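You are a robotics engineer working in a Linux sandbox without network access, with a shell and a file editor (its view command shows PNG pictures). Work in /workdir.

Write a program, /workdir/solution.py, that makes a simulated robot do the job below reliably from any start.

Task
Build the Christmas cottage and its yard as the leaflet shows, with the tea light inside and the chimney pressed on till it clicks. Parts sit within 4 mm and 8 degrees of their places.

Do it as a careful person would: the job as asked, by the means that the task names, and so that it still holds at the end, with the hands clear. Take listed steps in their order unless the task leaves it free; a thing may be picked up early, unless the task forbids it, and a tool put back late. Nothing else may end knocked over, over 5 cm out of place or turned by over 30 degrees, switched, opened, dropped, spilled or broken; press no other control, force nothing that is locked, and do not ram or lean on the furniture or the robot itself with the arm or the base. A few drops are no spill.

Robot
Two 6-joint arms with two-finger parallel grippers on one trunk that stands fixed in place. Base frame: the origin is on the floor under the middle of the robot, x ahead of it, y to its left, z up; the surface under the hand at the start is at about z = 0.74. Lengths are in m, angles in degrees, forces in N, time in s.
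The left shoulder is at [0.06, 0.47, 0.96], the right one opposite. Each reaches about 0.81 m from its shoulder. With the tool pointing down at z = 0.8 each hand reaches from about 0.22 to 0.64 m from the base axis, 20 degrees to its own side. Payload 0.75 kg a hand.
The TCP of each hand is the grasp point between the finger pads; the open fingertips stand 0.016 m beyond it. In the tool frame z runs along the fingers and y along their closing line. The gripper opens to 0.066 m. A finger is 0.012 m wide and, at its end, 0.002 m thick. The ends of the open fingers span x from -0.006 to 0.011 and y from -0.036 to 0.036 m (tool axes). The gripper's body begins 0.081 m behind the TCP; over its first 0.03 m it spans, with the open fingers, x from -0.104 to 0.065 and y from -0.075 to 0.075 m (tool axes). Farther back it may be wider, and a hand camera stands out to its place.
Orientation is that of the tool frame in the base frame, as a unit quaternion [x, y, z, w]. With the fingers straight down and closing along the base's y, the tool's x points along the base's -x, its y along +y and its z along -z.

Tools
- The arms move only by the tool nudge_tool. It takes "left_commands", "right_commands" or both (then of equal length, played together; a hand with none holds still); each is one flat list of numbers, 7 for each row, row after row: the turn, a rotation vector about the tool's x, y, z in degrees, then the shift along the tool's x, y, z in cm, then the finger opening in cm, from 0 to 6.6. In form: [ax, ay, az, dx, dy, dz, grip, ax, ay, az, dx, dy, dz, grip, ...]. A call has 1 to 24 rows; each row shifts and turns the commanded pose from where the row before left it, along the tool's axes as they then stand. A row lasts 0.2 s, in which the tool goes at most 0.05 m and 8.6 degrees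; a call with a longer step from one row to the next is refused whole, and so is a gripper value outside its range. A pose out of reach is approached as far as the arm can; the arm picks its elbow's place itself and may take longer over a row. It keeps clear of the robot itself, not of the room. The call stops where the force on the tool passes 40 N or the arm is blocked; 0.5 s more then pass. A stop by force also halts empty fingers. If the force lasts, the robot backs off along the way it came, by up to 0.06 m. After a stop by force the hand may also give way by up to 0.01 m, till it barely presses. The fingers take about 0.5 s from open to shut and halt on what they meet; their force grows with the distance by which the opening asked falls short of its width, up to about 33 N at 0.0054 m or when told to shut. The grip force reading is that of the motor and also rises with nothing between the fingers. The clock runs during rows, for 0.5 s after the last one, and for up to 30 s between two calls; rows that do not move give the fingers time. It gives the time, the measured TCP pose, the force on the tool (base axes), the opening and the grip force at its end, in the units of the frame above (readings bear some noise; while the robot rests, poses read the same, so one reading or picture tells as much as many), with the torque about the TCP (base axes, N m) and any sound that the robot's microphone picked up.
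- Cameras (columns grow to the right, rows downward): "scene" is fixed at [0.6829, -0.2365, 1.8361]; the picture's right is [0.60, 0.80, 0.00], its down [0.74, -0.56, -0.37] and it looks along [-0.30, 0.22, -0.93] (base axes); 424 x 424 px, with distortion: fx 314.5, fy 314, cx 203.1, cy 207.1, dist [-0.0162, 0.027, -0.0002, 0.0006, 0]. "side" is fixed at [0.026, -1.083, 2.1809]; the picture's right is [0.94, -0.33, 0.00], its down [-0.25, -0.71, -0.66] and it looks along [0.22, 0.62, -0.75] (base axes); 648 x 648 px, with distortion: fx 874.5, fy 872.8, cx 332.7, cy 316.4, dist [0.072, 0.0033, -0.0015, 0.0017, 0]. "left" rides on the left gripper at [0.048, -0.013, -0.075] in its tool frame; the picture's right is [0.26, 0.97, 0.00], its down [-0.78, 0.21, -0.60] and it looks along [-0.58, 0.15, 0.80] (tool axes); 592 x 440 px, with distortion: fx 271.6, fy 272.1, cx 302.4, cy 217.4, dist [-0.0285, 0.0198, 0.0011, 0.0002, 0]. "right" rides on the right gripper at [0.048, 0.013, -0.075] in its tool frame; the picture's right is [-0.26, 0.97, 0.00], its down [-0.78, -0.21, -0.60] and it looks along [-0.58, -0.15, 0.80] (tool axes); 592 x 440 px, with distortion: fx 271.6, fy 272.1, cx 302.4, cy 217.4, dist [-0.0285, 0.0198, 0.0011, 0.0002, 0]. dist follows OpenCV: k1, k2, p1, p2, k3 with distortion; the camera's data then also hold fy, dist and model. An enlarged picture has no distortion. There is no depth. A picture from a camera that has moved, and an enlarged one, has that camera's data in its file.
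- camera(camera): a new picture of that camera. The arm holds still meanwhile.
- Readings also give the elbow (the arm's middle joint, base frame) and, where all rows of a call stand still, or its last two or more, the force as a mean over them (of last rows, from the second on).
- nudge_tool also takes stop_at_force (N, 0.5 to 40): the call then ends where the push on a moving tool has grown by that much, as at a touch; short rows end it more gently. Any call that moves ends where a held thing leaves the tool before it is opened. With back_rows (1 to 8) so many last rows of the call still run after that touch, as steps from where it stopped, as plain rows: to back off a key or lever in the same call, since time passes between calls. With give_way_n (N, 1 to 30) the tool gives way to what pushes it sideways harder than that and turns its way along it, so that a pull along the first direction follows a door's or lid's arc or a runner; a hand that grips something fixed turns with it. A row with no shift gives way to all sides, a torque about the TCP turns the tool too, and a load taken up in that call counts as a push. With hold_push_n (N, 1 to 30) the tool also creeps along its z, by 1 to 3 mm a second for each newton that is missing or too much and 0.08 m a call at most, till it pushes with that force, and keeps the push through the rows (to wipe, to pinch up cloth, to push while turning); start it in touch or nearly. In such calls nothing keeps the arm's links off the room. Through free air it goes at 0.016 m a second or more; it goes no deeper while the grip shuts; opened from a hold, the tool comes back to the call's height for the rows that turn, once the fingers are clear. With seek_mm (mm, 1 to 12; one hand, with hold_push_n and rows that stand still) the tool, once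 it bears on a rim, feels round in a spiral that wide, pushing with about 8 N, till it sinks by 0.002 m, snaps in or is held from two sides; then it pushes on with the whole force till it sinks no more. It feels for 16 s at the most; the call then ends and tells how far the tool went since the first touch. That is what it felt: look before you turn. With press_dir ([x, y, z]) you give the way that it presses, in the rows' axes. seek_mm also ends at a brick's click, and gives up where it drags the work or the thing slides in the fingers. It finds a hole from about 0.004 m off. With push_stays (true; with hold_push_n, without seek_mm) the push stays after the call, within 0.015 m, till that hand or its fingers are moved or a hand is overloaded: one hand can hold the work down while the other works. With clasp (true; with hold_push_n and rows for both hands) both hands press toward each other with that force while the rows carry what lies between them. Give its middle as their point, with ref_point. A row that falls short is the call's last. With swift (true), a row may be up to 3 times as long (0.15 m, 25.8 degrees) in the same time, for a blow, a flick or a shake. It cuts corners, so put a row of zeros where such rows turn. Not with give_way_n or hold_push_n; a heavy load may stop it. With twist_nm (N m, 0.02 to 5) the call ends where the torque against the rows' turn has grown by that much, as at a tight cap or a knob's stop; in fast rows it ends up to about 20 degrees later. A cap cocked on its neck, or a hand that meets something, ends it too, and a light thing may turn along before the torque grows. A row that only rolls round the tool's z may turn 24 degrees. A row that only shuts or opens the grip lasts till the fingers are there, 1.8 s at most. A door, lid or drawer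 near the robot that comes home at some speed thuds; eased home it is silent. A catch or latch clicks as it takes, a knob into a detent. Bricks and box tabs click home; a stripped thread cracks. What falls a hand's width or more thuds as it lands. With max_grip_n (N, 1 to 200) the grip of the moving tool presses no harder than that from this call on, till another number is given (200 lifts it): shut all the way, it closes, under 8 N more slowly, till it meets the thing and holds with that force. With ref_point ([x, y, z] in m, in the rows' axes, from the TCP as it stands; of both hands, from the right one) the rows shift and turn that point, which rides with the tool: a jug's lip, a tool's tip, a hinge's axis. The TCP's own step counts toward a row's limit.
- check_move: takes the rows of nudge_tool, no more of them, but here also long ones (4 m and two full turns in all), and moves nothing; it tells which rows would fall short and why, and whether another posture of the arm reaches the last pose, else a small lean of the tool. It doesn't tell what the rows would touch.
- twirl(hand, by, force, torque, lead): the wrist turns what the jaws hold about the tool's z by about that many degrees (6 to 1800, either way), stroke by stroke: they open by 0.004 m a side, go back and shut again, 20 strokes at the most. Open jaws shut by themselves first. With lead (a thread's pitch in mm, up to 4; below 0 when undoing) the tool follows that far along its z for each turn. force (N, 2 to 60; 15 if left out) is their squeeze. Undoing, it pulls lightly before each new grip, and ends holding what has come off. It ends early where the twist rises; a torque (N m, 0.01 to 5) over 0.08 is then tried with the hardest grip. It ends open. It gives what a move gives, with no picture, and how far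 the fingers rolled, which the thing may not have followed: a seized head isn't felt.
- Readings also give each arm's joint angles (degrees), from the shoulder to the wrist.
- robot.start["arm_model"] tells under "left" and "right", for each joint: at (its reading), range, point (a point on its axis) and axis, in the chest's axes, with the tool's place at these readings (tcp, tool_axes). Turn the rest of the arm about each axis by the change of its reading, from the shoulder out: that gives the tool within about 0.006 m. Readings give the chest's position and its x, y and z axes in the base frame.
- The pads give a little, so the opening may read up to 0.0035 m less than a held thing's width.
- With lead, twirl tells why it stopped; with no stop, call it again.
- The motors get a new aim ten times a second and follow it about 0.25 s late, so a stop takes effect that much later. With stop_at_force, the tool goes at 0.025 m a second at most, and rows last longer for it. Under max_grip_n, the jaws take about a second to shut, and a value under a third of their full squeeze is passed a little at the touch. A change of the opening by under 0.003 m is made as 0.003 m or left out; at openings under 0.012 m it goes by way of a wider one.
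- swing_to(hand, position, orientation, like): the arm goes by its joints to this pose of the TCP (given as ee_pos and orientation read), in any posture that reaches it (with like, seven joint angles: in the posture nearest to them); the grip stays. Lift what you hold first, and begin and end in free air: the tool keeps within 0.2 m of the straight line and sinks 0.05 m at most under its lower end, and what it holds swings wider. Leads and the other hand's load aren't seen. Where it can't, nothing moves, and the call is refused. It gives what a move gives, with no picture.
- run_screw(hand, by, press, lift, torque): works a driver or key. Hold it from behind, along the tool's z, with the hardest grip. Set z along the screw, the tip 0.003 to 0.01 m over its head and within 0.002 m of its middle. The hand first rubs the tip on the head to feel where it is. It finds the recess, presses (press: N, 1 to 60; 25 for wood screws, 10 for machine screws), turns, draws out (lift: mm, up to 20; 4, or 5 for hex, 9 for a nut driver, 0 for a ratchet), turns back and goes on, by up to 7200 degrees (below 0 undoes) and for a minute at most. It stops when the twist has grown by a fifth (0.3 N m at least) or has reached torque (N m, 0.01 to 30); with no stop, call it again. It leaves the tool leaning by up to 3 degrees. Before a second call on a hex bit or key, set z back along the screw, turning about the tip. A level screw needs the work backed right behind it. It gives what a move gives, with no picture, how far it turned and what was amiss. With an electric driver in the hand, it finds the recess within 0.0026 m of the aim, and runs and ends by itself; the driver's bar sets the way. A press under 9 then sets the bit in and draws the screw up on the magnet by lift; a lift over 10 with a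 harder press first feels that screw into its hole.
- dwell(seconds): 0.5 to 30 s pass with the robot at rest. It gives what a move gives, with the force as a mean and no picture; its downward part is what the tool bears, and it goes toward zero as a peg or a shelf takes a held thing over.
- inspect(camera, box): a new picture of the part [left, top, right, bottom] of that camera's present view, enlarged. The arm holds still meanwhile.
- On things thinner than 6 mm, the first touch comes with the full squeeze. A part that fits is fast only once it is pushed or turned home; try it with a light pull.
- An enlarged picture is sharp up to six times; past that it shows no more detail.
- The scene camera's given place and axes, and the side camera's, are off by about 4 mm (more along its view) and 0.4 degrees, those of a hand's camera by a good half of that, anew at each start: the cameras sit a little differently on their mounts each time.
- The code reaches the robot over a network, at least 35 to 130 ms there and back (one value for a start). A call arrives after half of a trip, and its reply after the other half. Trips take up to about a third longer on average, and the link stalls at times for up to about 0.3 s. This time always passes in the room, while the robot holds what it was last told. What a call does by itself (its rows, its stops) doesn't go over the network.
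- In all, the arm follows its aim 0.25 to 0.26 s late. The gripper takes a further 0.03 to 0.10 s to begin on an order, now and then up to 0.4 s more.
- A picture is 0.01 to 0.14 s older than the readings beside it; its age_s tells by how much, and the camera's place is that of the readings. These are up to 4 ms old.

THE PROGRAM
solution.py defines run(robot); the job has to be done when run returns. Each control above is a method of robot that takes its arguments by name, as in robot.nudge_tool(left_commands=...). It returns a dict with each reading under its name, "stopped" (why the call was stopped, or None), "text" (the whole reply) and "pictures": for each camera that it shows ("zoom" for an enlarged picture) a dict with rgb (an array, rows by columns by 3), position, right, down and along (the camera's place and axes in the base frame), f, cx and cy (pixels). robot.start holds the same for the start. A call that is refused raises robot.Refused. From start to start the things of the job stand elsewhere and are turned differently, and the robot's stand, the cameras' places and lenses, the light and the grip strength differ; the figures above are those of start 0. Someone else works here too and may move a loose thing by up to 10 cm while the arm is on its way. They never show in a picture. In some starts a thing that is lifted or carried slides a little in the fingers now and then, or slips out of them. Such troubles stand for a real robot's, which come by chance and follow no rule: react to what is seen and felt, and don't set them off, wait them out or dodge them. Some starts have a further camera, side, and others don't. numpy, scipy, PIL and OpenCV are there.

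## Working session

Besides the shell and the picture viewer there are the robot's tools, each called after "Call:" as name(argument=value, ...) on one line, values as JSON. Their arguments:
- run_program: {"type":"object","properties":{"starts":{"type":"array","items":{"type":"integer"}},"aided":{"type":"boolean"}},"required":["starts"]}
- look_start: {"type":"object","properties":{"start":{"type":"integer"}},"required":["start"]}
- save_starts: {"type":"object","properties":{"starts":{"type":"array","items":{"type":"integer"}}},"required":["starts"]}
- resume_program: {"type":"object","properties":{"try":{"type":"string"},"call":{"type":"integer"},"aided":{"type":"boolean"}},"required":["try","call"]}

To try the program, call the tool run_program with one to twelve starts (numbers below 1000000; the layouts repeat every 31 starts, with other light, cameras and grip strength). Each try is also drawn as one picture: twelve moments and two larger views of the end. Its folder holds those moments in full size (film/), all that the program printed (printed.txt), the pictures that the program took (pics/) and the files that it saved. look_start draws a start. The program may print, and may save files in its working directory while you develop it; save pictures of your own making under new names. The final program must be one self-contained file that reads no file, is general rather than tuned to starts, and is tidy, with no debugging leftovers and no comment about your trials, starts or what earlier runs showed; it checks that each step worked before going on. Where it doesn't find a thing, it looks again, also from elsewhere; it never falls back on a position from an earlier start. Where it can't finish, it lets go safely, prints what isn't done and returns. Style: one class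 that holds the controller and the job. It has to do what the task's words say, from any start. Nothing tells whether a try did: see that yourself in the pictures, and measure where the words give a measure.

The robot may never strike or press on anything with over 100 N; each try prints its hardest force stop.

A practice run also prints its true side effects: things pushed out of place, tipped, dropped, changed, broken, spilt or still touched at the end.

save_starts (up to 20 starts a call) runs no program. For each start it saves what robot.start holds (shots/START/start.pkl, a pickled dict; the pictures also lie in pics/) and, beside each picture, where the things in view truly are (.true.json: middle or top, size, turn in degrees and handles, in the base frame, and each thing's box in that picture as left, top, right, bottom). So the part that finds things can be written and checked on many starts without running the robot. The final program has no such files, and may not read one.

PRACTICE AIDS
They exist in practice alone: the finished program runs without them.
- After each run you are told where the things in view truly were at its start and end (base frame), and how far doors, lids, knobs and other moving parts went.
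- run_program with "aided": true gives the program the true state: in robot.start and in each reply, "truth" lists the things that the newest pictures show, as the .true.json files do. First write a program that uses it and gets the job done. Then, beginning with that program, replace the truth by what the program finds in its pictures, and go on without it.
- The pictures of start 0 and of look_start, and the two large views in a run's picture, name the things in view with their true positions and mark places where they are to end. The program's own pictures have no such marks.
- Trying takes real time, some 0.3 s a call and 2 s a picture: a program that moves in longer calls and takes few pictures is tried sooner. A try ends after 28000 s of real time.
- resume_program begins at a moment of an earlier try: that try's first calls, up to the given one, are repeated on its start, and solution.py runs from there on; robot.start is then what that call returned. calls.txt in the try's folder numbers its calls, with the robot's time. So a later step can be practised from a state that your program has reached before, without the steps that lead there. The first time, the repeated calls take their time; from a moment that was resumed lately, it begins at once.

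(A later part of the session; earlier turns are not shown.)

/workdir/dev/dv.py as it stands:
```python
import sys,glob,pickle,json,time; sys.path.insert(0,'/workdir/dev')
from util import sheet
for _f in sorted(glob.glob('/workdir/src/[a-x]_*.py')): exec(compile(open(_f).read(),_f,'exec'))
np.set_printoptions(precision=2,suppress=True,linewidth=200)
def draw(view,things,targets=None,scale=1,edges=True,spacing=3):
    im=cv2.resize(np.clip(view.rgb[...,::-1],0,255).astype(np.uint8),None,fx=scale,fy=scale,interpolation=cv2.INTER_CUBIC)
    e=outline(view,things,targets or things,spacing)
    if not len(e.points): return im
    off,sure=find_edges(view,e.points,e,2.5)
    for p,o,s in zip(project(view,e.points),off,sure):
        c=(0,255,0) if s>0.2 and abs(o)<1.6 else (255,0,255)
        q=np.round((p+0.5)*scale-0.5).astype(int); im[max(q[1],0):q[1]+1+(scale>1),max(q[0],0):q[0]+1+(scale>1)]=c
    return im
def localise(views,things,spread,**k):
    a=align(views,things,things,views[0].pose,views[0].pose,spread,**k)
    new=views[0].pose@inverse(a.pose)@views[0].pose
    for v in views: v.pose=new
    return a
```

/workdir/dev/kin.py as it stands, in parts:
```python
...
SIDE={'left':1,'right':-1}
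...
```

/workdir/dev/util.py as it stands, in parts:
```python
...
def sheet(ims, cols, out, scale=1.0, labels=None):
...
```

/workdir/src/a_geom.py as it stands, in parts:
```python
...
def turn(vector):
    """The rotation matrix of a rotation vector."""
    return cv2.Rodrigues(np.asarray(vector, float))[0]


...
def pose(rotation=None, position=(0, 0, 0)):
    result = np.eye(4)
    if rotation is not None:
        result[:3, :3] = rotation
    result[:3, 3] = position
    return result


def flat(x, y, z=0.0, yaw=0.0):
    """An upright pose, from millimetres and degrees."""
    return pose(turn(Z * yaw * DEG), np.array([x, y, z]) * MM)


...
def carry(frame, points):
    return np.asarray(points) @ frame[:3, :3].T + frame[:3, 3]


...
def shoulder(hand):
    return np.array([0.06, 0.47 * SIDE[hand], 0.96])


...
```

View /workdir/v/leaf.png

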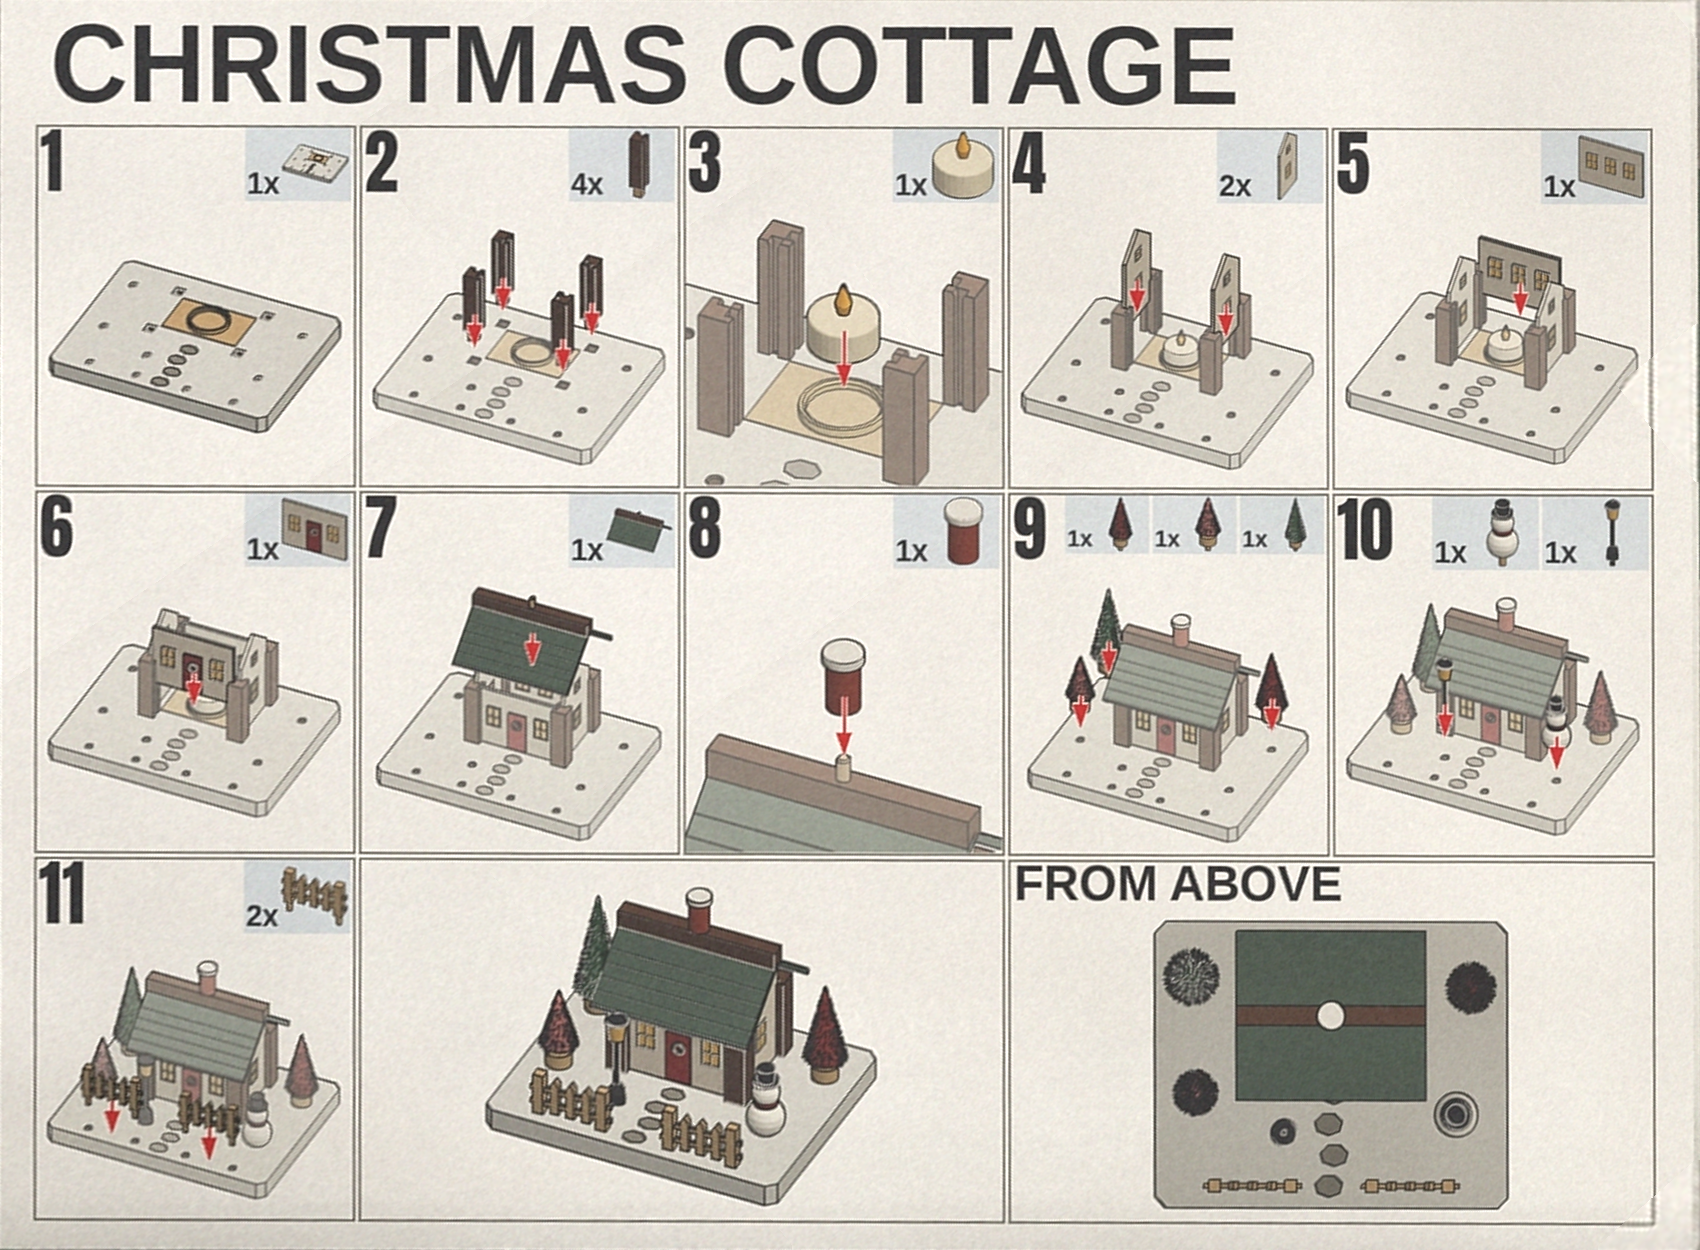

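View /workdir/start0/pics/000_side.png

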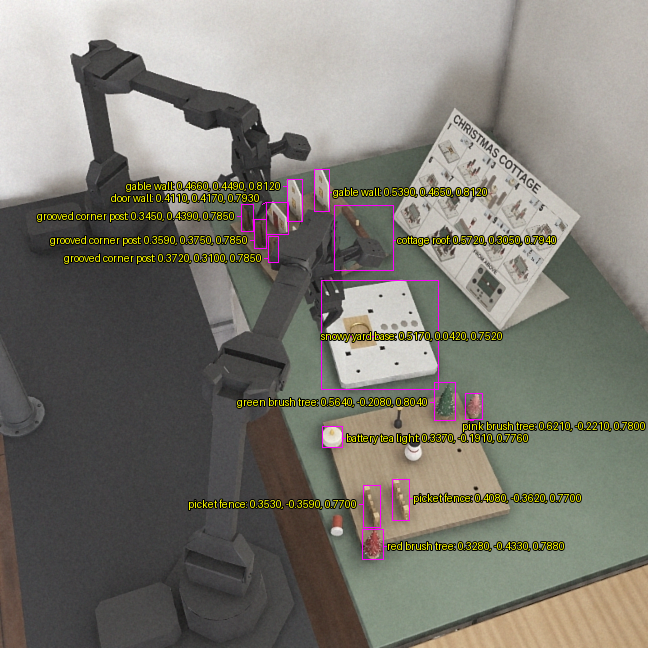

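```bash
cd /workdir && cat dev/kin.py dev/exp4.py dev/m4.py dev/m5.py dev/fitfinger.py dev/scene0.py dev/util.py; cat shots/0/pics/*scene.true.json 2>/dev/null | head -50; ls shots/0 shots/0/pics v
```

```text
import numpy as np, cv2, time, pickle
from scipy.spatial.transform import Rotation as Rot
def rx(a): c,s=np.cos(a),np.sin(a); return np.array([[1,0,0],[0,c,-s],[0,s,c]])
def ry(a): c,s=np.cos(a),np.sin(a); return np.array([[c,0,s],[0,1,0],[-s,0,c]])
def rz(a): c,s=np.cos(a),np.sin(a); return np.array([[c,-s,0],[s,c,0],[0,0,1]])
def pose(R=None,p=(0,0,0)):
    T=np.eye(4); T[:3,3]=p
    if R is not None: T[:3,:3]=R
    return T
def inv(T): return pose(T[:3,:3].T,-T[:3,:3].T@T[:3,3])
def rotvec(R): return Rot.from_matrix(R).as_rotvec()
def rotmat(v): return cv2.Rodrigues(np.asarray(v,float))[0]
SIDE={'left':1,'right':-1}
def fk(hand,q):
    s=SIDE[hand]
    R=rz(-s*q[0]); p=np.array([0.06,0.47*s,0.96])
    R=R@ry(q[1]); p=p+R@[0.05955,0,0.3]
    R=R@ry(q[2]); p=p+R@[0,0,0.3]
    R=R@rz(-s*q[3])@ry(q[4])@rz(-s*q[5]); p=p+R@[0,0,0.1997]
    return pose(R,p)
def read_pose(r,h): return pose(Rot.from_quat(r[h+'_orientation']).as_matrix(),r[h+'_ee_pos'])
def read_q(r,h): return np.radians(np.delete(r[h+'_joint angles'],2))
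DOWN=np.diag([-1.,1,-1])
def rows_between(A,B,grip,step=0.04,ang=7.5,n=None):
    d=B[:3,3]-A[:3,3]; w=rotvec(A[:3,:3].T@B[:3,:3])
    n=n or max(1,int(np.ceil(max(np.linalg.norm(d)/step,np.degrees(np.linalg.norm(w))/ang))))
    out=[]
    for i in range(n):
        R=A[:3,:3]@rotmat(w*i/n)
        out.append([*np.degrees(w/n),*(100*R.T@d/n),grip*100])
    return out
L1=np.hypot(0.05955,0.3); A1=np.arctan2(0.05955,0.3); L2=0.3; L3=0.1997
def ik(hand,T,near=None):
    s=SIDE[hand]
    w=T[:3,3]-L3*T[:3,2]-[0.06,0.47*s,0.96]
    r=np.hypot(w[0],w[1]); d=np.linalg.norm(w)
    c=(d*d-L1*L1-L2*L2)/(2*L1*L2)
    if abs(c)>1: return None
    e=np.arccos(c)
    q0=-s*np.arctan2(w[1],w[0]); q1=np.arctan2(r,w[2])-np.arctan2(L2*np.sin(e),L1+L2*np.cos(e))-A1; q2=e+A1
    M=(rz(-s*q0)@ry(q1+q2)).T@T[:3,:3]
    q4=np.arccos(np.clip(M[2,2],-1,1)); q3=-s*np.arctan2(M[1,2],M[0,2]); q5=-s*np.arctan2(M[2,1],-M[2,0])
    return np.array([q0,q1,q2,q3,q4,q5])
class Arm:
    def __init__(s,robot,h):
        s.robot=robot; s.h=h; s.r=robot.start; s.cmd=read_pose(s.r,h); s.grip=0.066; s.log=[]
    def go(s,T,extra=0,n=None,step=0.04,**k):
        rows=rows_between(s.cmd,T,s.grip,n=n,step=step)+[[0]*6+[s.grip*100]]*extra
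        for i in range(0,len(rows),24):
            s.r=s.robot.nudge_tool(**{s.h+'_commands':[float(x) for w in rows[i:i+24] for x in w]},**k)
        s.cmd=T; s.rec()
        return s.r
    def rec(s): s.log.append((s.cmd.copy(),{k:v for k,v in s.r.items() if k not in('pictures',)}))
    def dwell(s,t): s.r=s.robot.dwell(seconds=t); s.rec()
    def T(s): return read_pose(s.r,s.h)
def run(robot):
    L=Arm(robot,'left'); R=Arm(robot,'right'); log=[]; hand=[]
    def snap(a):
        a.dwell(0.5)
        p=robot.camera(camera=a.h); log.append((a.h,a.log[-1],p['pictures'][a.h]))
    def P(p,yaw,t,roll=0): return pose(rz(np.radians(yaw))@ry(np.radians(-t))@rx(np.radians(roll))@DOWN,p)
    L.go(P([0.27,0.42,1.0],0,0)); R.go(P([0.27,-0.45,1.0],0,0))
    Z=[robot.inspect(camera='scene',box=b)['pictures']['zoom'] for b in ([175,183,299,307],[235,120,359,244],[85,230,209,354])]
    rng=np.random.default_rng(0)
    for a in (L,R):
        s=SIDE[a.h]
        a.go(P([0.36,0.15*s,0.97],0,0))
        n=0
        while n<26:
            p=np.array([rng.uniform(0.3,0.6),s*rng.uniform(-0.05,0.4),rng.uniform(0.92,1.0)])
            tgt=np.array([0.5,0.04]) if rng.random()<0.5 or abs(p[1])<0.15 else np.array([0.46,0.33*s])
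            d=tgt-p[:2]; yaw=np.degrees(np.arctan2(d[1],d[0]))
            if abs(yaw)>110: continue
            T=P(p,yaw+rng.uniform(-15,15),np.degrees(np.arctan2(np.linalg.norm(d),p[2]-0.76))-25+rng.uniform(-10,10),rng.uniform(-10,10))
            q=ik(a.h,T)
            if q is None or q[2]<0.6 or q[1]>1.1 or q[4]>2.0 or q[4]<0.4 or abs(q[5])>2.7 or T[2,2]>-0.8: continue
            if 'fall short' in robot.check_move(**{a.h+'_commands':[float(x) for x in rows_between(a.cmd,T,0.066,n=1)[0]]})['text']: continue
            a.go(T); snap(a); n+=1
        a.go(P([0.36,0.2*s,1.0],0,0)); a.go(P([0.27,0.42*s,1.0],0,0))
    L.go(P([0.42,0.13,0.90],0,0)); R.go(P([0.42,-0.13,0.90],90,25))
    for yaw,g in ((0,0.066),(-45,0.066),(-90,0.066),(-90,0.0),(0,0.0),(70,0.02)):
        L.grip=g; L.go(P([0.42,0.13,0.90],yaw,0),extra=5); L.dwell(0.5)
        hand.append((L.log[-1],robot.camera(camera='left')['pictures']['left'],robot.camera(camera='right')['pictures']['right'],robot.inspect(camera='right',box=[130,190,466,440])['pictures']['zoom']))
    pickle.dump((Z,log,hand),open('log.pkl','wb'))
from scene0 import *
Zs,log,hand=pickle.load(open('runs/006_start0/log.pkl','rb'))
T=scene0()
for t,p in zip(T,pickle.load(open('dev/s0.pkl','rb'))[0]): t.pose=p
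T[15].pose=T[3].pose@flat(-15,5)
def rp(r,h): return pose(Rotation.from_quat(r[h+'_orientation']).as_matrix(),r[h+'_ee_pos'])
MOUNT={}
def loc(h,r,pic,extra=()):
    v=view_of(pic); C=v.pose.copy()
    if h not in MOUNT: MOUNT[h]=inverse(rp(r,h))@C
    tool=C@inverse(MOUNT[h]); H=hand_things(tool,r[h+'_opening'])[:2]
    A=pose(None,tool[:3,3]); z=np.zeros(3)
    tw=lattice((np.r_[z,C[:3,0]*0.8*DEG],10),(np.r_[z,C[:3,1]*0.8*DEG],10),(np.r_[z,C[:3,2]*2*DEG],3))
    tg=T[1:12]
    b=search([v],T+H,tg,pose(None,C[:3,3]),tw,3.0)
    v.pose=pose(None,C[:3,3])@inverse(b)@C
    for reach in ((20,14,10),(8,5,3,2.5)):
        H=hand_things(v.pose@inverse(MOUNT[h]),r[h+'_opening'])[:2]
        a=align([v],T+H,tg,v.pose,v.pose,spread_of(10,3),reach); v.pose=v.pose@inverse(a.pose)@v.pose
    return v,a,tool,H
out=[];ims=[]
for h,(cmd,r),pic in log+[('left',x[0],x[1]) for x in hand]+[('right',hand[0][0],hand[0][2])]:
    t=time.time(); v,a,tool,H=loc(h,r,pic); true=v.pose@inverse(MOUNT[h])
    q=joints_for(h,tool); dq=(joints_for(h,true)-q)/DEG
    out.append((h,tool,true,a.spread,a.share,v.pose))
    if len(out)%4==0: print(h[0],'%.2f %d %.2f'%(a.share,a.seen.sum(),a.bias),twist_between(tool,true)*[1e3,1e3,1e3,57,57,57],'dq',dq,'sd',np.sqrt(np.diag(a.spread))[[0,2,3]]*[1e3,1e3,57],'%.1fs'%(time.time()-t))
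    ims.append(draw(v,T+H,T[1:],spacing=2))
print(np.array([o[4] for o in out]))
pickle.dump((out,MOUNT),open('dev/cal0.pkl','wb'))
sheet(ims[3::10],3,'v/a.png')
from dv import *
out,MOUNT=pickle.load(open('dev/cal0.pkl','rb'))
def feats(h,tool,opts):
    q=joints_for(h,tool); T,P,A=chain(h,q); c=(tool@MOUNT[h])[:3,3]
    J=np.c_[np.cross(A,c-P),A].T
    R=tool[:3,:3]; F=[J*DEG*2]
    m=[((P[1]+P[2])/2,0.8,2),((P[2]+P[4])/2,0.7,3),(T[:3,3]-0.11*T[:3,2],0.8,6)]
    tau=np.array([sum(w*np.cross(x-P[j],-Z*9.8)@A[j] for x,w,k in m if j<k) for j in range(6)])
    if 'g' in opts: F.append(J*tau*DEG*0.5)
    if 's' in opts: F.append(np.r_[np.eye(3)*5*MM,np.zeros((3,3))])
    if 'r' in opts: F.append(np.r_[np.cross(np.eye(3),c-P[0]).T,np.eye(3)]*0.5*DEG)
    if 'm' in opts: F.append(np.r_[R*2.5*MM,np.zeros((3,3))]); F.append(np.r_[np.zeros((3,3)),R*0.3*DEG])
    if 'b' in opts: F.append(J*np.tanh(tau/0.1)*DEG*0.5)
    if 'k' in opts: F.append(J*(q-[0.6,0.5,1.3,0,1.4,0])*DEG*0.5)
    if 'l' in opts: F.append(np.r_[np.array([unit(P[2]-P[1]),unit(P[4]-P[2])]).T*2*MM,np.zeros((3,2))])
    if 'c' in opts: F+= [J*np.sin(q)*DEG*.5,J*np.cos(q)*DEG*.5]
    return np.hstack(F)
for h in SIDE:
  D=[o for o in out if o[0]==h]
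  for opts in ('','m','ms','msg','msgr','msgrl','msgrb','msgrk','msgrc'):
    F=[feats(h,o[1],opts) for o in D]; y=[twist_between(o[1]@MOUNT[h],o[5]) for o in D]; W=[np.linalg.inv(o[3]/10+spread_of(.1,.02)) for o in D]
    def fit(idx):
        H=np.eye(F[0].shape[1])+sum(F[i].T@W[i]@F[i] for i in idx); return np.linalg.solve(H,sum(F[i].T@W[i]@y[i] for i in idx))
    res=np.array([y[i]-F[i]@fit([j for j in range(len(D)) if j!=i]) for i in range(len(D))])
    print(h,opts.ljust(6),'LOO rms',np.sqrt((res**2).mean(0))*[1e3,1e3,1e3,57,57,57], fit(range(len(D))) if opts=='msg' else '')
from dv import *
from scipy.optimize import least_squares
def rp(r,h): return pose(Rotation.from_quat(r[h+'_orientation']).as_matrix(),r[h+'_ee_pos'])
S=[pickle.load(open(f'shots/{s}/start.pkl','rb')) for s in range(16)]
def corners(p,s):
    xa,xb,t,xc,xd,yi,yo,xe,zt=p
    return np.array([(xa,0,zt),(xb,0,zt),(xa,t,zt),(xb,t,zt),(xc,yi,-30),(xd,yi,-30),(xc,yo,-30),(xe,yo,-30)])*[1,s,1]
def tips(p):
    out=[]
    for s in (1,-1):
        b=solid('tip',corners(p,s)); b.marks=b.marks[b.marks[:,2]>-0.024]
        out.append(Record(kind='tip',name='tip',shape=shape(b),pose=pose(None,Y*s*0.033)))
    return out
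back=Record(shape=shape(box('table',(-900,900),(-900,900),(200,220),False)),pose=np.eye(4))
p=np.array([-5,6,2,-17,20,3,17,20,16.])
V=[];M={}
for h in SIDE:
    ms=[inverse(rp(s,h))@view_of(s['pictures'][h]).pose for s in S]
    M[h]=pose(Rotation.from_matrix([m[:3,:3] for m in ms]).mean().as_matrix(),np.mean([m[:3,3] for m in ms],0)); print(h,M[h][:3,3]*1e3,Rotation.from_matrix(M[h][:3,:3]).as_rotvec()/DEG)
    for s in S:
        v=view_of(s['pictures'][h]); v.pose=M[h].copy(); v.h=h; V.append(v)
for it in range(5):
    F=tips(p); obs=[]; sh=[]
    for v in V:
        if it==0:
            b=search([v],F+[back],F,np.eye(4),lattice((np.r_[X,0,0,0]*MM,7),(np.r_[Y,0,0,0]*MM,7),(np.r_[Z,0,0,0]*2*MM,3))); v.pose=inverse(b)@v.pose
        a=align([v],F+[back],F,v.pose,v.pose@inverse(M[v.h])@v.pose,spread_of(2.5,0.25),(12,6,4,3)); v.pose=v.pose@inverse(a.pose)@v.pose; sh.append(a.share)
        e=outline(v,F+[back],F); off,sure=find_edges(v,e.points,e,6 if it<2 else 3)
        px=project(v,e.points+e.across*(e.pixel*off)[:,None]); k=sure>0.2
        obs.append((px[k],e.owner[k]))
    def res(x):
        r=[(x[:9]-p)*0.05]
        for i,(v,(px,own)) in enumerate(zip(V,obs)):
            w=Record(**vars(v)); w.pose=twisted(v.pose,np.r_[x[9+3*i:12+3*i]*MM,0,0,0]); r.append((w.pose[:3,3]-M[v.h][:3,3])/MM/2.5)
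            for o,s in enumerate((1,-1)):
                c=corners(x[:9],s)*MM+Y*s*0.033; H=ConvexHull(project(w,c)).equations
                r.append(0.5*(px[own==o]@H[:,:2].T+H[:,2]).max(1))
        return np.concatenate(r)
    x=least_squares(res,np.r_[p,np.zeros(3*len(V))],loss='soft_l1',max_nfev=5).x; p=x[:9]
    for i,v in enumerate(V): v.pose=twisted(v.pose,np.r_[x[9+3*i:12+3*i]*MM,0,0,0])
    D=np.array([(v.pose[:3,3]-M[v.h][:3,3])*1e3 for v in V])
    print(p,np.mean(sh),D[:16].mean(0),D[16:].mean(0),D.std(0))
F=tips(p)
sheet([draw(V[i],F+[back],F,scale=2,spacing=2)[160:600,200:1000] for i in (0,3,16,21)],2,'v/a.png')
from dv import *
def scene0():
    B=flat(517,42,758,83); RK=flat(411,417,758,-78)@flat(65,50); BD=flat(353,-359,758,-94)@flat(-75,105)
    T=[thing('table',flat(650,0,740)),thing('base',B),thing('rack',RK),thing('board',BD)]
    T+=[thing('post',RK@flat(x,-110)) for x in (-100,-34,32,98)]
    T+=[thing('door wall',RK@flat(-65,-50)),thing('window wall',RK@flat(65,-50)),thing('gable',RK@flat(-85,10)),thing('gable',RK@flat(-85,85))]
    T+=[thing('roof',flat(572,305,758,96)),thing('tea light',flat(337,-191,758))]
    T+=[thing(n,BD@flat(*BOARD_HOLES[n])) for n in ('green tree','snowman','lamp')]
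    T+=[thing('fence',BD@flat(75,y)) for y in (-50,-105)]
    T+=[thing('pink tree',flat(621,-221,752)),thing('red tree',flat(328,-433,752))]
    return T
import numpy as np, cv2, json, pickle, glob, os
def sheet(ims, cols, out, scale=1.0, labels=None):
    ims=[cv2.resize(i,None,fx=scale,fy=scale,interpolation=cv2.INTER_AREA if scale<1 else cv2.INTER_CUBIC) if scale!=1 else i for i in ims]
    h=max(i.shape[0] for i in ims); w=max(i.shape[1] for i in ims)
    rows=(len(ims)+cols-1)//cols
    S=np.zeros((rows*h,cols*w,3),np.uint8)
    for k,i in enumerate(ims):
        r,c=divmod(k,cols); S[r*h:r*h+i.shape[0],c*w:c*w+i.shape[1]]=i
        if labels: cv2.putText(S,str(labels[k]),(c*w+4,r*h+16),0,0.55,(0,255,255),2)
    cv2.imwrite(out,S)
{"time_s": 0.0, "things": [{"name": "snowy yard base", "centre": [0.517, 0.042, 0.752], "size": [0.26, 0.204, 0.025], "yaw": 83.0, "tilt": 0, "foot_top_z": [0.74, 0.765], "box": [190, 203, 281, 285]}, {"name": "grooved corner post", "centre": [0.345, 0.439, 0.785], "size": [0.018, 0.018, 0.085], "yaw": -78.0, "tilt": 0, "foot_top_z": [0.743, 0.828], "box": [282, 138, 293, 153]}, {"name": "grooved corner post", "centre": [0.359, 0.375, 0.785], "size": [0.018, 0.018, 0.085], "yaw": -78.0, "tilt": 0, "foot_top_z": [0.743, 0.828], "box": [272, 149, 283, 164]}, {"name": "grooved corner post", "centre": [0.372, 0.31, 0.785], "size": [0.018, 0.018, 0.085], "yaw": -78.0, "tilt": 0, "foot_top_z": [0.743, 0.828], "box": [262, 161, 272, 175]}, {"name": "grooved corner post", "centre": [0.386, 0.246, 0.785], "size": [0.018, 0.018, 0.085], "yaw": -78.0, "tilt": 0, "foot_top_z": [0.743, 0.828], "box": [252, 173, 261, 187]}, {"name": "door wall", "centre": [0.411, 0.417, 0.793], "size": [0.096, 0.007, 0.07], "yaw": -78.0, "tilt": 0, "foot_top_z": [0.758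, 0.828], "box": [286, 147, 305, 173]}, {"name": "window wall", "centre": [0.438, 0.29, 0.793], "size": [0.096, 0.004, 0.07], "yaw": -78.0, "tilt": 0, "foot_top_z": [0.758, 0.828], "box": [265, 170, 285, 196]}, {"name": "gable wall", "centre": [0.466, 0.449, 0.812], "size": [0.064, 0.004, 0.108], "yaw": -78.0, "tilt": 0, "foot_top_z": [0.758, 0.866], "box": [304, 154, 321, 176]}, {"name": "gable wall", "centre": [0.539, 0.465, 0.812], "size": [0.064, 0.004, 0.108], "yaw": -78.0, "tilt": 0, "foot_top_z": [0.758, 0.866], "box": [320, 166, 338, 188]}, {"name": "battery tea light", "centre": [0.337, -0.191, 0.776], "size": [0.038, 0.038, 0.036], "yaw": 23.0, "tilt": 0, "foot_top_z": [0.758, 0.794], "box": [147, 234, 158, 246]}, {"name": "cottage roof", "centre": [0.572, 0.305, 0.794], "size": [0.14, 0.121, 0.072], "yaw": 96.0, "tilt": 0, "foot_top_z": [0.758, 0.83], "box": [276, 189, 326, 235]}, {"name": "picket fence", "centre": [0.353, -0.359, 0.77], "size": [0.072, 0.009, 0.048], "yaw": -94.0, "tilt": 0, "foot_top_z": [0.746, 0.794], "box": [102, 264, 123, 279]}, {"name": "picket fence", "centre": [0.408, -0.362, 0.77], "size": [0.072, 0.009, 0.048], "yaw": -94.0, "tilt": 0, "foot_top_z": [0.746, 0.794], "box": [110, 279, 131, 293]}, {"name": "green brush tree", "centre": [0.564, -0.208, 0.804], "size": [0.042, 0.042, 0.117], "yaw": -94.0, "tilt": 0, "foot_top_z": [0.746, 0.863], "box": [179, 290, 191, 302]}, {"name": "pink brush tree", "centre": [0.621, -0.221, 0.78], "size": [0.034, 0.034, 0.08], "yaw": 84.0, "tilt": 0, "foot_top_z": [0.74, 0.82], "box": [188, 308, 198, 318]}, {"name": "red brush tree", "centre": [0.328, -0.433, 0.788], "size": [0.038, 0.038, 0.097], "yaw": 95.0, "tilt": 0, "foot_top_z": [0.74, 0.837], "box": [83, 274, 95, 285]}]}shots/0:
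pics
start.pkl

shots/0/pics:
000_left.json
000_left.png
000_left.true.json
000_right.json
000_right.png
000_right.true.json
000_scene.json
000_scene.png
000_scene.true.json
000_side.json
000_side.png
000_side.true.json

v:
a.png
b.png
leaf.png
```

```bash
cd /workdir && cat dev/plot.py dev/cam.py dev/leaf.py; python dev/plot.py; ls -la v
```

```text
import numpy as np, cv2
COL=[(200,0,0),(0,150,0),(0,0,220),(0,150,200),(180,0,180),(120,120,0),(0,0,0)]
def plot(series,W=1400,H=260,title='',x=None,dots=True):
    im=np.full((H,W,3),255,np.uint8)
    ys=np.concatenate([np.asarray(s,float) for s in series]); lo,hi=np.nanmin(ys),np.nanmax(ys); hi+=1e-9
    st=10**np.floor(np.log10((hi-lo)/2)); st=st*2 if (hi-lo)/st>10 else st
    Y=lambda v:int(H-12-(v-lo)/(hi-lo)*(H-24))
    for v in np.arange(np.ceil(lo/st)*st,hi,st):
        cv2.line(im,(40,Y(v)),(W,Y(v)),(215,215,215) if abs(v)>1e-9 else (120,120,120)); cv2.putText(im,'%.3g'%(v if abs(v)>1e-9 else 0),(0,Y(v)+4),0,0.4,(0,0,0))
    for k,s in enumerate(series):
        xs=np.arange(len(s)) if x is None else np.asarray(x)
        X=45+(xs-xs.min())/(xs.max()-xs.min()+1e-9)*(W-55)
        P=[(int(a),Y(b)) for a,b in zip(X,s) if np.isfinite(b)]
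        if x is None: cv2.polylines(im,[np.int32(P)],False,COL[k%7],1,cv2.LINE_AA)
        if dots:
            for p in P: cv2.circle(im,p,2,COL[k%7],-1)
    cv2.putText(im,title,(50,14),0,0.5,(0,0,0))
    return im
import numpy as np, cv2
from kin import *
def campose(p): 
    R=np.array([p['right'],p['down'],p['along']]).T; u,_,v=np.linalg.svd(R); return pose(u@v,p['position'])
def proj(p,X,C=None):
    C=campose(p) if C is None else C
    c=(np.asarray(X,float)-C[:3,3])@C[:3,:3]; x=c[...,0]/c[...,2]; y=c[...,1]/c[...,2]
    if 'dist' in p:
        k1,k2,p1,p2,k3=p['dist']; r=x*x+y*y; g=1+r*(k1+r*(k2+r*k3))
        x,y=x*g+2*p1*x*y+p2*(r+2*x*x),y*g+p1*(r+2*y*y)+2*p2*x*y
    return np.stack([p['cx']+p['f']*x,p['cy']+p.get('fy',p['f'])*y],-1)
def ortho(p,T,w,h,res,C=None):
    "picture of plane z=0 of frame T, x right, y up"
    xs=np.arange(-w/2,w/2,res); ys=-np.arange(-h/2,h/2,res)
    X=np.stack([*np.meshgrid(xs,ys),np.zeros((len(ys),len(xs)))],-1)@T[:3,:3].T+T[:3,3]
    m=proj(p,X,C).astype(np.float32)
    return cv2.remap(np.ascontiguousarray(p['rgb'][...,::-1]),m[...,0],m[...,1],cv2.INTER_CUBIC)
def grid(im,w,h,res,step=0.01):
    im=im.copy(); o=im.copy()
    for x in np.arange(-int(w/2/step),int(w/2/step)+1):
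        u=int(round((x*step+w/2)/res)); cv2.line(o,(u,0),(u,im.shape[0]),(255,0,0),1); cv2.putText(im,str(int(round(x*step*1000))),(u+1,10),0,0.35,(0,255,255));cv2.putText(o,str(int(round(x*step*1000))),(u+1,10),0,0.35,(0,255,255))
    for y in np.arange(-int(h/2/step),int(h/2/step)+1):
        v=int(round((h/2-y*step)/res)); cv2.line(o,(0,v),(im.shape[1],v),(255,0,0),1); cv2.putText(im,str(int(round(y*step*1000))),(1,v-1),0,0.35,(0,255,255));cv2.putText(o,str(int(round(y*step*1000))),(1,v-1),0,0.35,(0,255,255))
    return cv2.addWeighted(im,0.7,o,0.3,0)
import sys; sys.path.insert(0,'dev')
from util import *
d='runs/002_start0/pics/'
def K(n):
    j=json.load(open(d+n+'.json')); return np.array([[j['f'],0,j['cx']],[0,j['f'],j['cy']],[0,0,1]])
src=np.float32([[226,23],[573,321],[355,635],[57,323]])
W,H=1700,1250
Hm=cv2.getPerspectiveTransform(src,np.float32([[0,0],[W,0],[W,H],[0,H]]))
out=cv2.warpPerspective(cv2.imread(d+'001_zoom.png'),Hm,(W,H),flags=cv2.INTER_CUBIC)
for n in ['002_zoom','003_zoom','004_zoom','005_zoom']:
    M=Hm@K('001_zoom')@np.linalg.inv(K(n))
    im=cv2.imread(d+n+'.png')
    w=cv2.warpPerspective(im,M,(W,H),flags=cv2.INTER_CUBIC); m=cv2.warpPerspective(np.ones(im.shape[:2],np.uint8),M,(W,H),flags=cv2.INTER_NEAREST)
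    m=cv2.erode(m,np.ones((9,9)))
    out[m>0]=w[m>0]
out=np.clip(out*1.25,0,255).astype(np.uint8)
cv2.imwrite('v/leaf.png',out)
total 8584
drwxr-xr-x 2 agent agent    4096 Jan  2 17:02 .
drwxr-xr-x 9 agent agent    4096 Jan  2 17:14 ..
-rw-r--r-- 1 agent agent 1527326 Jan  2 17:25 a.png
-rw-r--r-- 1 agent agent 3712597 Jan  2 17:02 b.png
-rw-r--r-- 1 agent agent 3538769 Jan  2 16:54 leaf.png
```

```bash
cd /workdir && cat > dev/lay.py <<'E'
from dv import *
def truth(s):
    d={}
    for f in glob.glob(f'/workdir/shots/{s}/pics/*.true.json'):
        for t in json.load(open(f))['things']: d[(t['name'],tuple(t['centre']))]=t
    return list(d.values())
if __name__=='__main__':
  ims=[]
  for s in range(16):
    im=np.full((330,620,3),255,np.uint8); P=lambda p:(int(310-p[1]*450),int(330-(p[0]-0.15)*450))
    def rect(F,w,h,c): cv2.polylines(im,[np.int32([P(q) for q in carry(F,np.array([[-w,-h,0],[w,-h,0],[w,h,0],[-w,h,0]])/2)])],True,c,1,cv2.LINE_AA)
    for h in SIDE:
        for r,c in((0.6,(200,200,200)),(0.7,(230,230,230))): cv2.circle(im,P(shoulder(h)),int(r*450),c,1)
    for t in truth(s):
        F=pose(turn(Z*t['yaw']*DEG),t['centre']); n=t['name']
        if 'base' in n: rect(F,.26,.204,(200,0,0)); rect(F@flat(0,35),.124,.092,(200,0,0)); cv2.line(im,P(F[:3,3]),P((F@flat(0,-100))[:3,3]),(200,0,0))
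        elif 'tree' in n or 'tea' in n:
            c=(0,150,0) if 'green' in n else (200,150,255) if 'pink' in n else (0,0,200) if 'red' in n else (0,180,220)
            cv2.circle(im,P(F[:3,3]),8,c,-1 if t['tilt']<5 else 2); cv2.putText(im,'%d/%d'%(t['tilt'],t['foot_top_z'][0]*1000-740),(P(F[:3,3])[0]+9,P(F[:3,3])[1]+4),0,0.35,c)
        else: rect(F,*t['size'][:2],(0,0,0))
        if 'door' in n: rect(F@flat(65,50),.27,.28,(80,120,160))
    f=sorted([t for t in truth(s) if 'fence' in t['name']],key=lambda t:t['centre'][0])
    if f: rect(pose(turn(Z*f[0]['yaw']*DEG),f[0]['centre'])@flat(-75,105),.27,.28,(80,120,160))
    ims.append(im)
  sheet(ims,3,'v/a.png',labels=range(16))
E
python dev/lay.py
```

```text
(no output)
```

View /workdir/v/a.png

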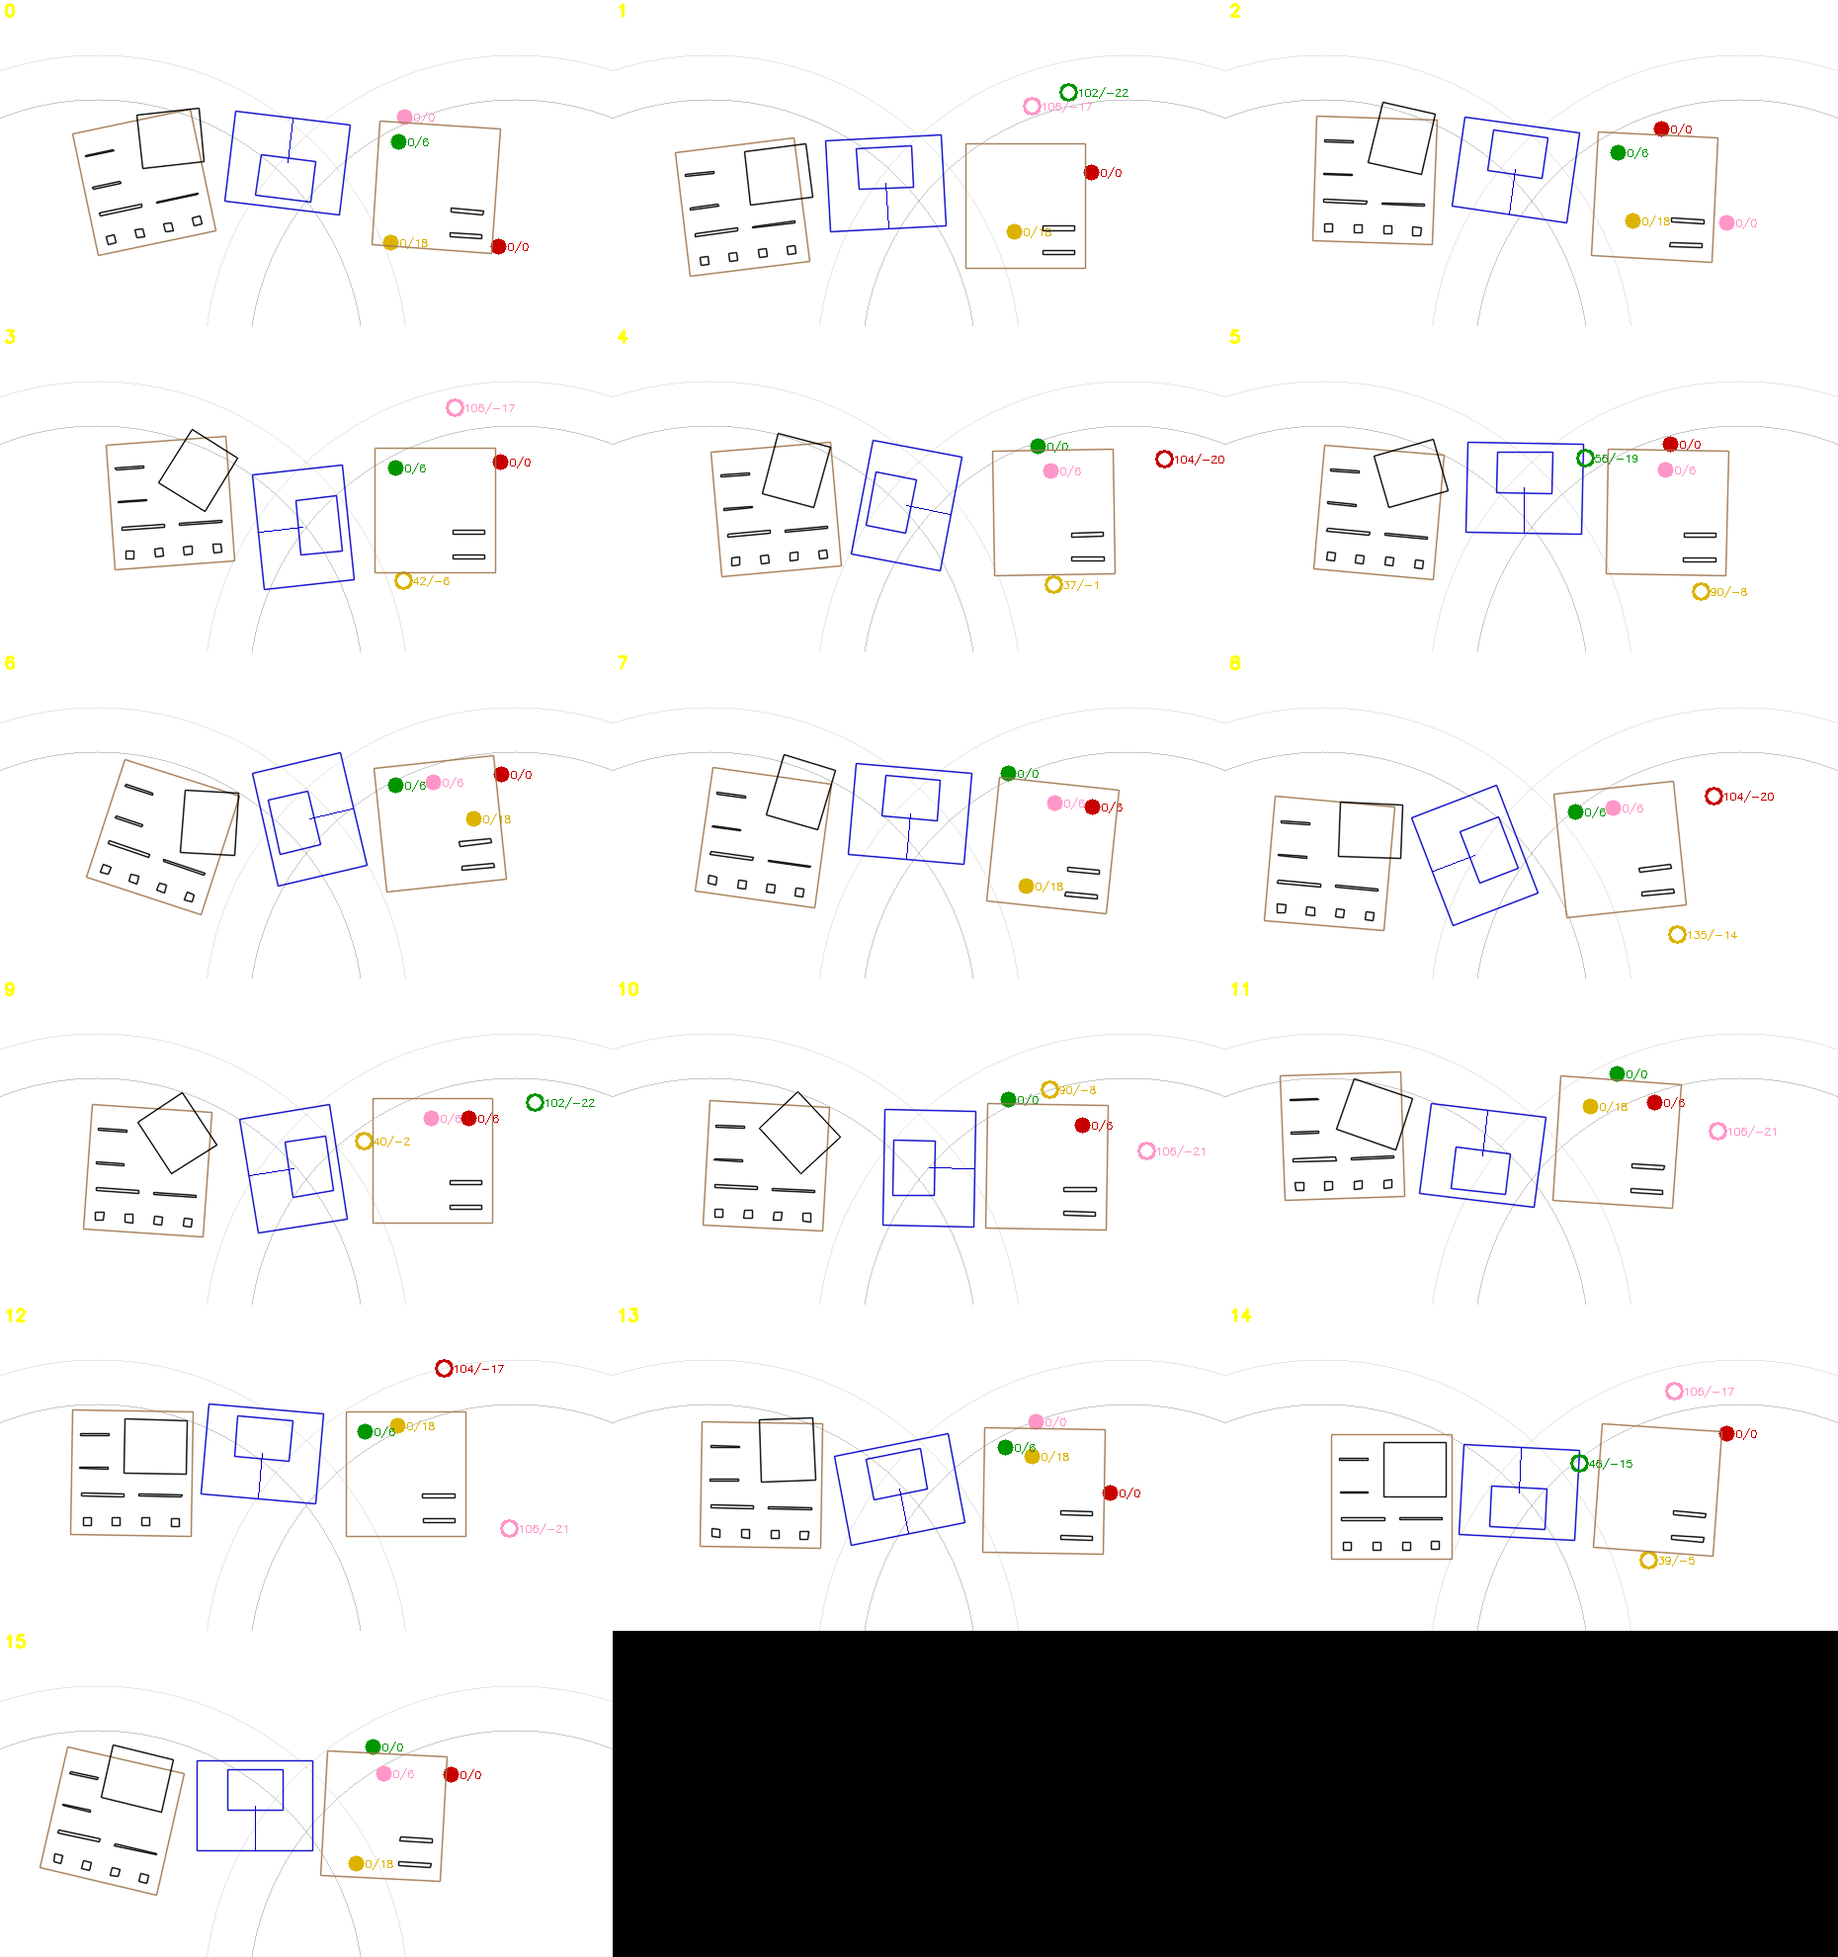

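```bash
cd /workdir && head -8 runs/006_start0/calls.txt | cut -c1-200; ls runs/006_start0 runs/006_start0/film; cat > /tmp/t.py <<'E'
import sys; sys.path.insert(0,'/workdir/dev')
from dv import *
Zs,log,hand=pickle.load(open('runs/006_start0/log.pkl','rb'))
h,(cmd,r),pic=log[3]
print({k:v for k,v in pic.items() if k!='rgb'}); print({k:v for k,v in r.items() if k not in('truth',)})
print({k:(v if k!='rgb' else v.shape) for k,v in hand[0][3].items()})
ims=[]
for s in range(16):
    S=pickle.load(open(f'shots/{s}/start.pkl','rb')); ims.append(S['pictures']['scene']['rgb'][...,::-1])
sheet(ims,4,'v/a.png',labels=range(16))
E
python /tmp/t.py
```

```text
1 2.0 s nudge_tool
2 4.3 s nudge_tool
3 4.3 s inspect
4 4.4 s inspect
5 4.4 s inspect
6 6.6 s nudge_tool
7 6.6 s check_move
8 8.4 s nudge_tool
runs/006_start0:
calls.txt
film
film.png
log.pkl
pics
printed.txt
solution.py

runs/006_start0/film:
00_0s.png
01_20s.png
02_39s.png
03_53s.png
04_71s.png
05_89s.png
06_107s.png
07_127s.png
08_150s.png
09_167s.png
10_200s.png
11_232s.png
{'position': array([0.4 , 0.15, 1.01]), 'right': array([-0.97,  0.21,  0.09]), 'down': array([0.21, 0.66, 0.72]), 'along': array([ 0.09,  0.72, -0.68]), 'f': 271.6, 'cx': 302.4, 'cy': 217.4, 'fy': 272.1, 'dist': array([-0.03,  0.02,  0.  ,  0.  ,  0.  ]), 'model': 'radial', 'age_s': 0.041}
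{'stopped': None, 'text': 'time_s: 20.6\nleft_ee_pos: [0.4065, 0.2083, 0.9472]\nleft_orientation: [-0.517, 0.851, 0.095, 0.027]\nleft_ft_force: [-6.5, 4.3, -2.7]\nleft_mean force: [-6.13, 5.6, -1.98]\nleft_ft_torque: [-0.11, -0.17, -0.05]\nleft_opening: 0.066\nleft_grip_force: 0.0\nleft_joint angles: [40.0, 23.4, 0.0, 79.8, -6.4, 86.1, 103.4]\nleft_elbow: [0.1929, 0.3583, 1.2118]\nright_ee_pos: [0.2695, -0.4499, 0.9968]\nright_orientation: [0.001, 1.0, 0.009, -0.005]\nright_ft_force: [4.8, 1.7, 1.6]\nright_mean force: [4.72, 1.11, 1.48]\nright_ft_torque: [-0.05, 0.06, -0.01]\nright_opening: 0.066\nright_grip_force: 0.0\nright_joint angles: [4.5, -26.8, 0.0, 128.0, 1.0, 79.4, 4.3]\nright_elbow: [-0.022, -0.4762, 1.255]\nchest position: [0.0001, -0.0001, 0.9601]\nchest axes: [[1.0, 0.0, 0.0], [0.0, 1.0, 0.0], [0.0, 0.0, 1.0]]', 'time_s': 20.6, 'left_ee_pos': [0.4065, 0.2083, 0.9472], 'left_orientation': [-0.517, 0.851, 0.095, 0.027], 'left_ft_force': [-6.5, 4.3, -2.7], 'left_mean force': [-6.13, 5.6, -1.98], 'left_ft_torque': [-0.11, -0.17, -0.05], 'left_opening': 0.066, 'left_grip_force': 0.0, 'left_joint angles': [40.0, 23.4, 0.0, 79.8, -6.4, 86.1, 103.4], 'left_elbow': [0.1929, 0.3583, 1.2118], 'right_ee_pos': [0.2695, -0.4499, 0.9968], 'right_orientation': [0.001, 1.0, 0.009, -0.005], 'right_ft_force': [4.8, 1.7, 1.6], 'right_mean force': [4.72, 1.11, 1.48], 'right_ft_torque': [-0.05, 0.06, -0.01], 'right_opening': 0.066, 'right_grip_force': 0.0, 'right_joint angles': [4.5, -26.8, 0.0, 128.0, 1.0, 79.4, 4.3], 'right_elbow': [-0.022, -0.4762, 1.255], 'chest position': [0.0001, -0.0001, 0.9601], 'chest axes': [[1.0, 0.0, 0.0], [0.0, 1.0, 0.0], [0.0, 0.0, 1.0]]}
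{'position': array([ 0.41, -0.21,  0.95]), 'right': array([-0.97,  0.23,  0.1 ]), 'down': array([0.2 , 0.45, 0.87]), 'along': array([ 0.16,  0.86, -0.48]), 'f': 474.4, 'cx': 303.8, 'cy': 50.6, 'age_s': 0.019, 'rgb': (444, 592, 3)}
```

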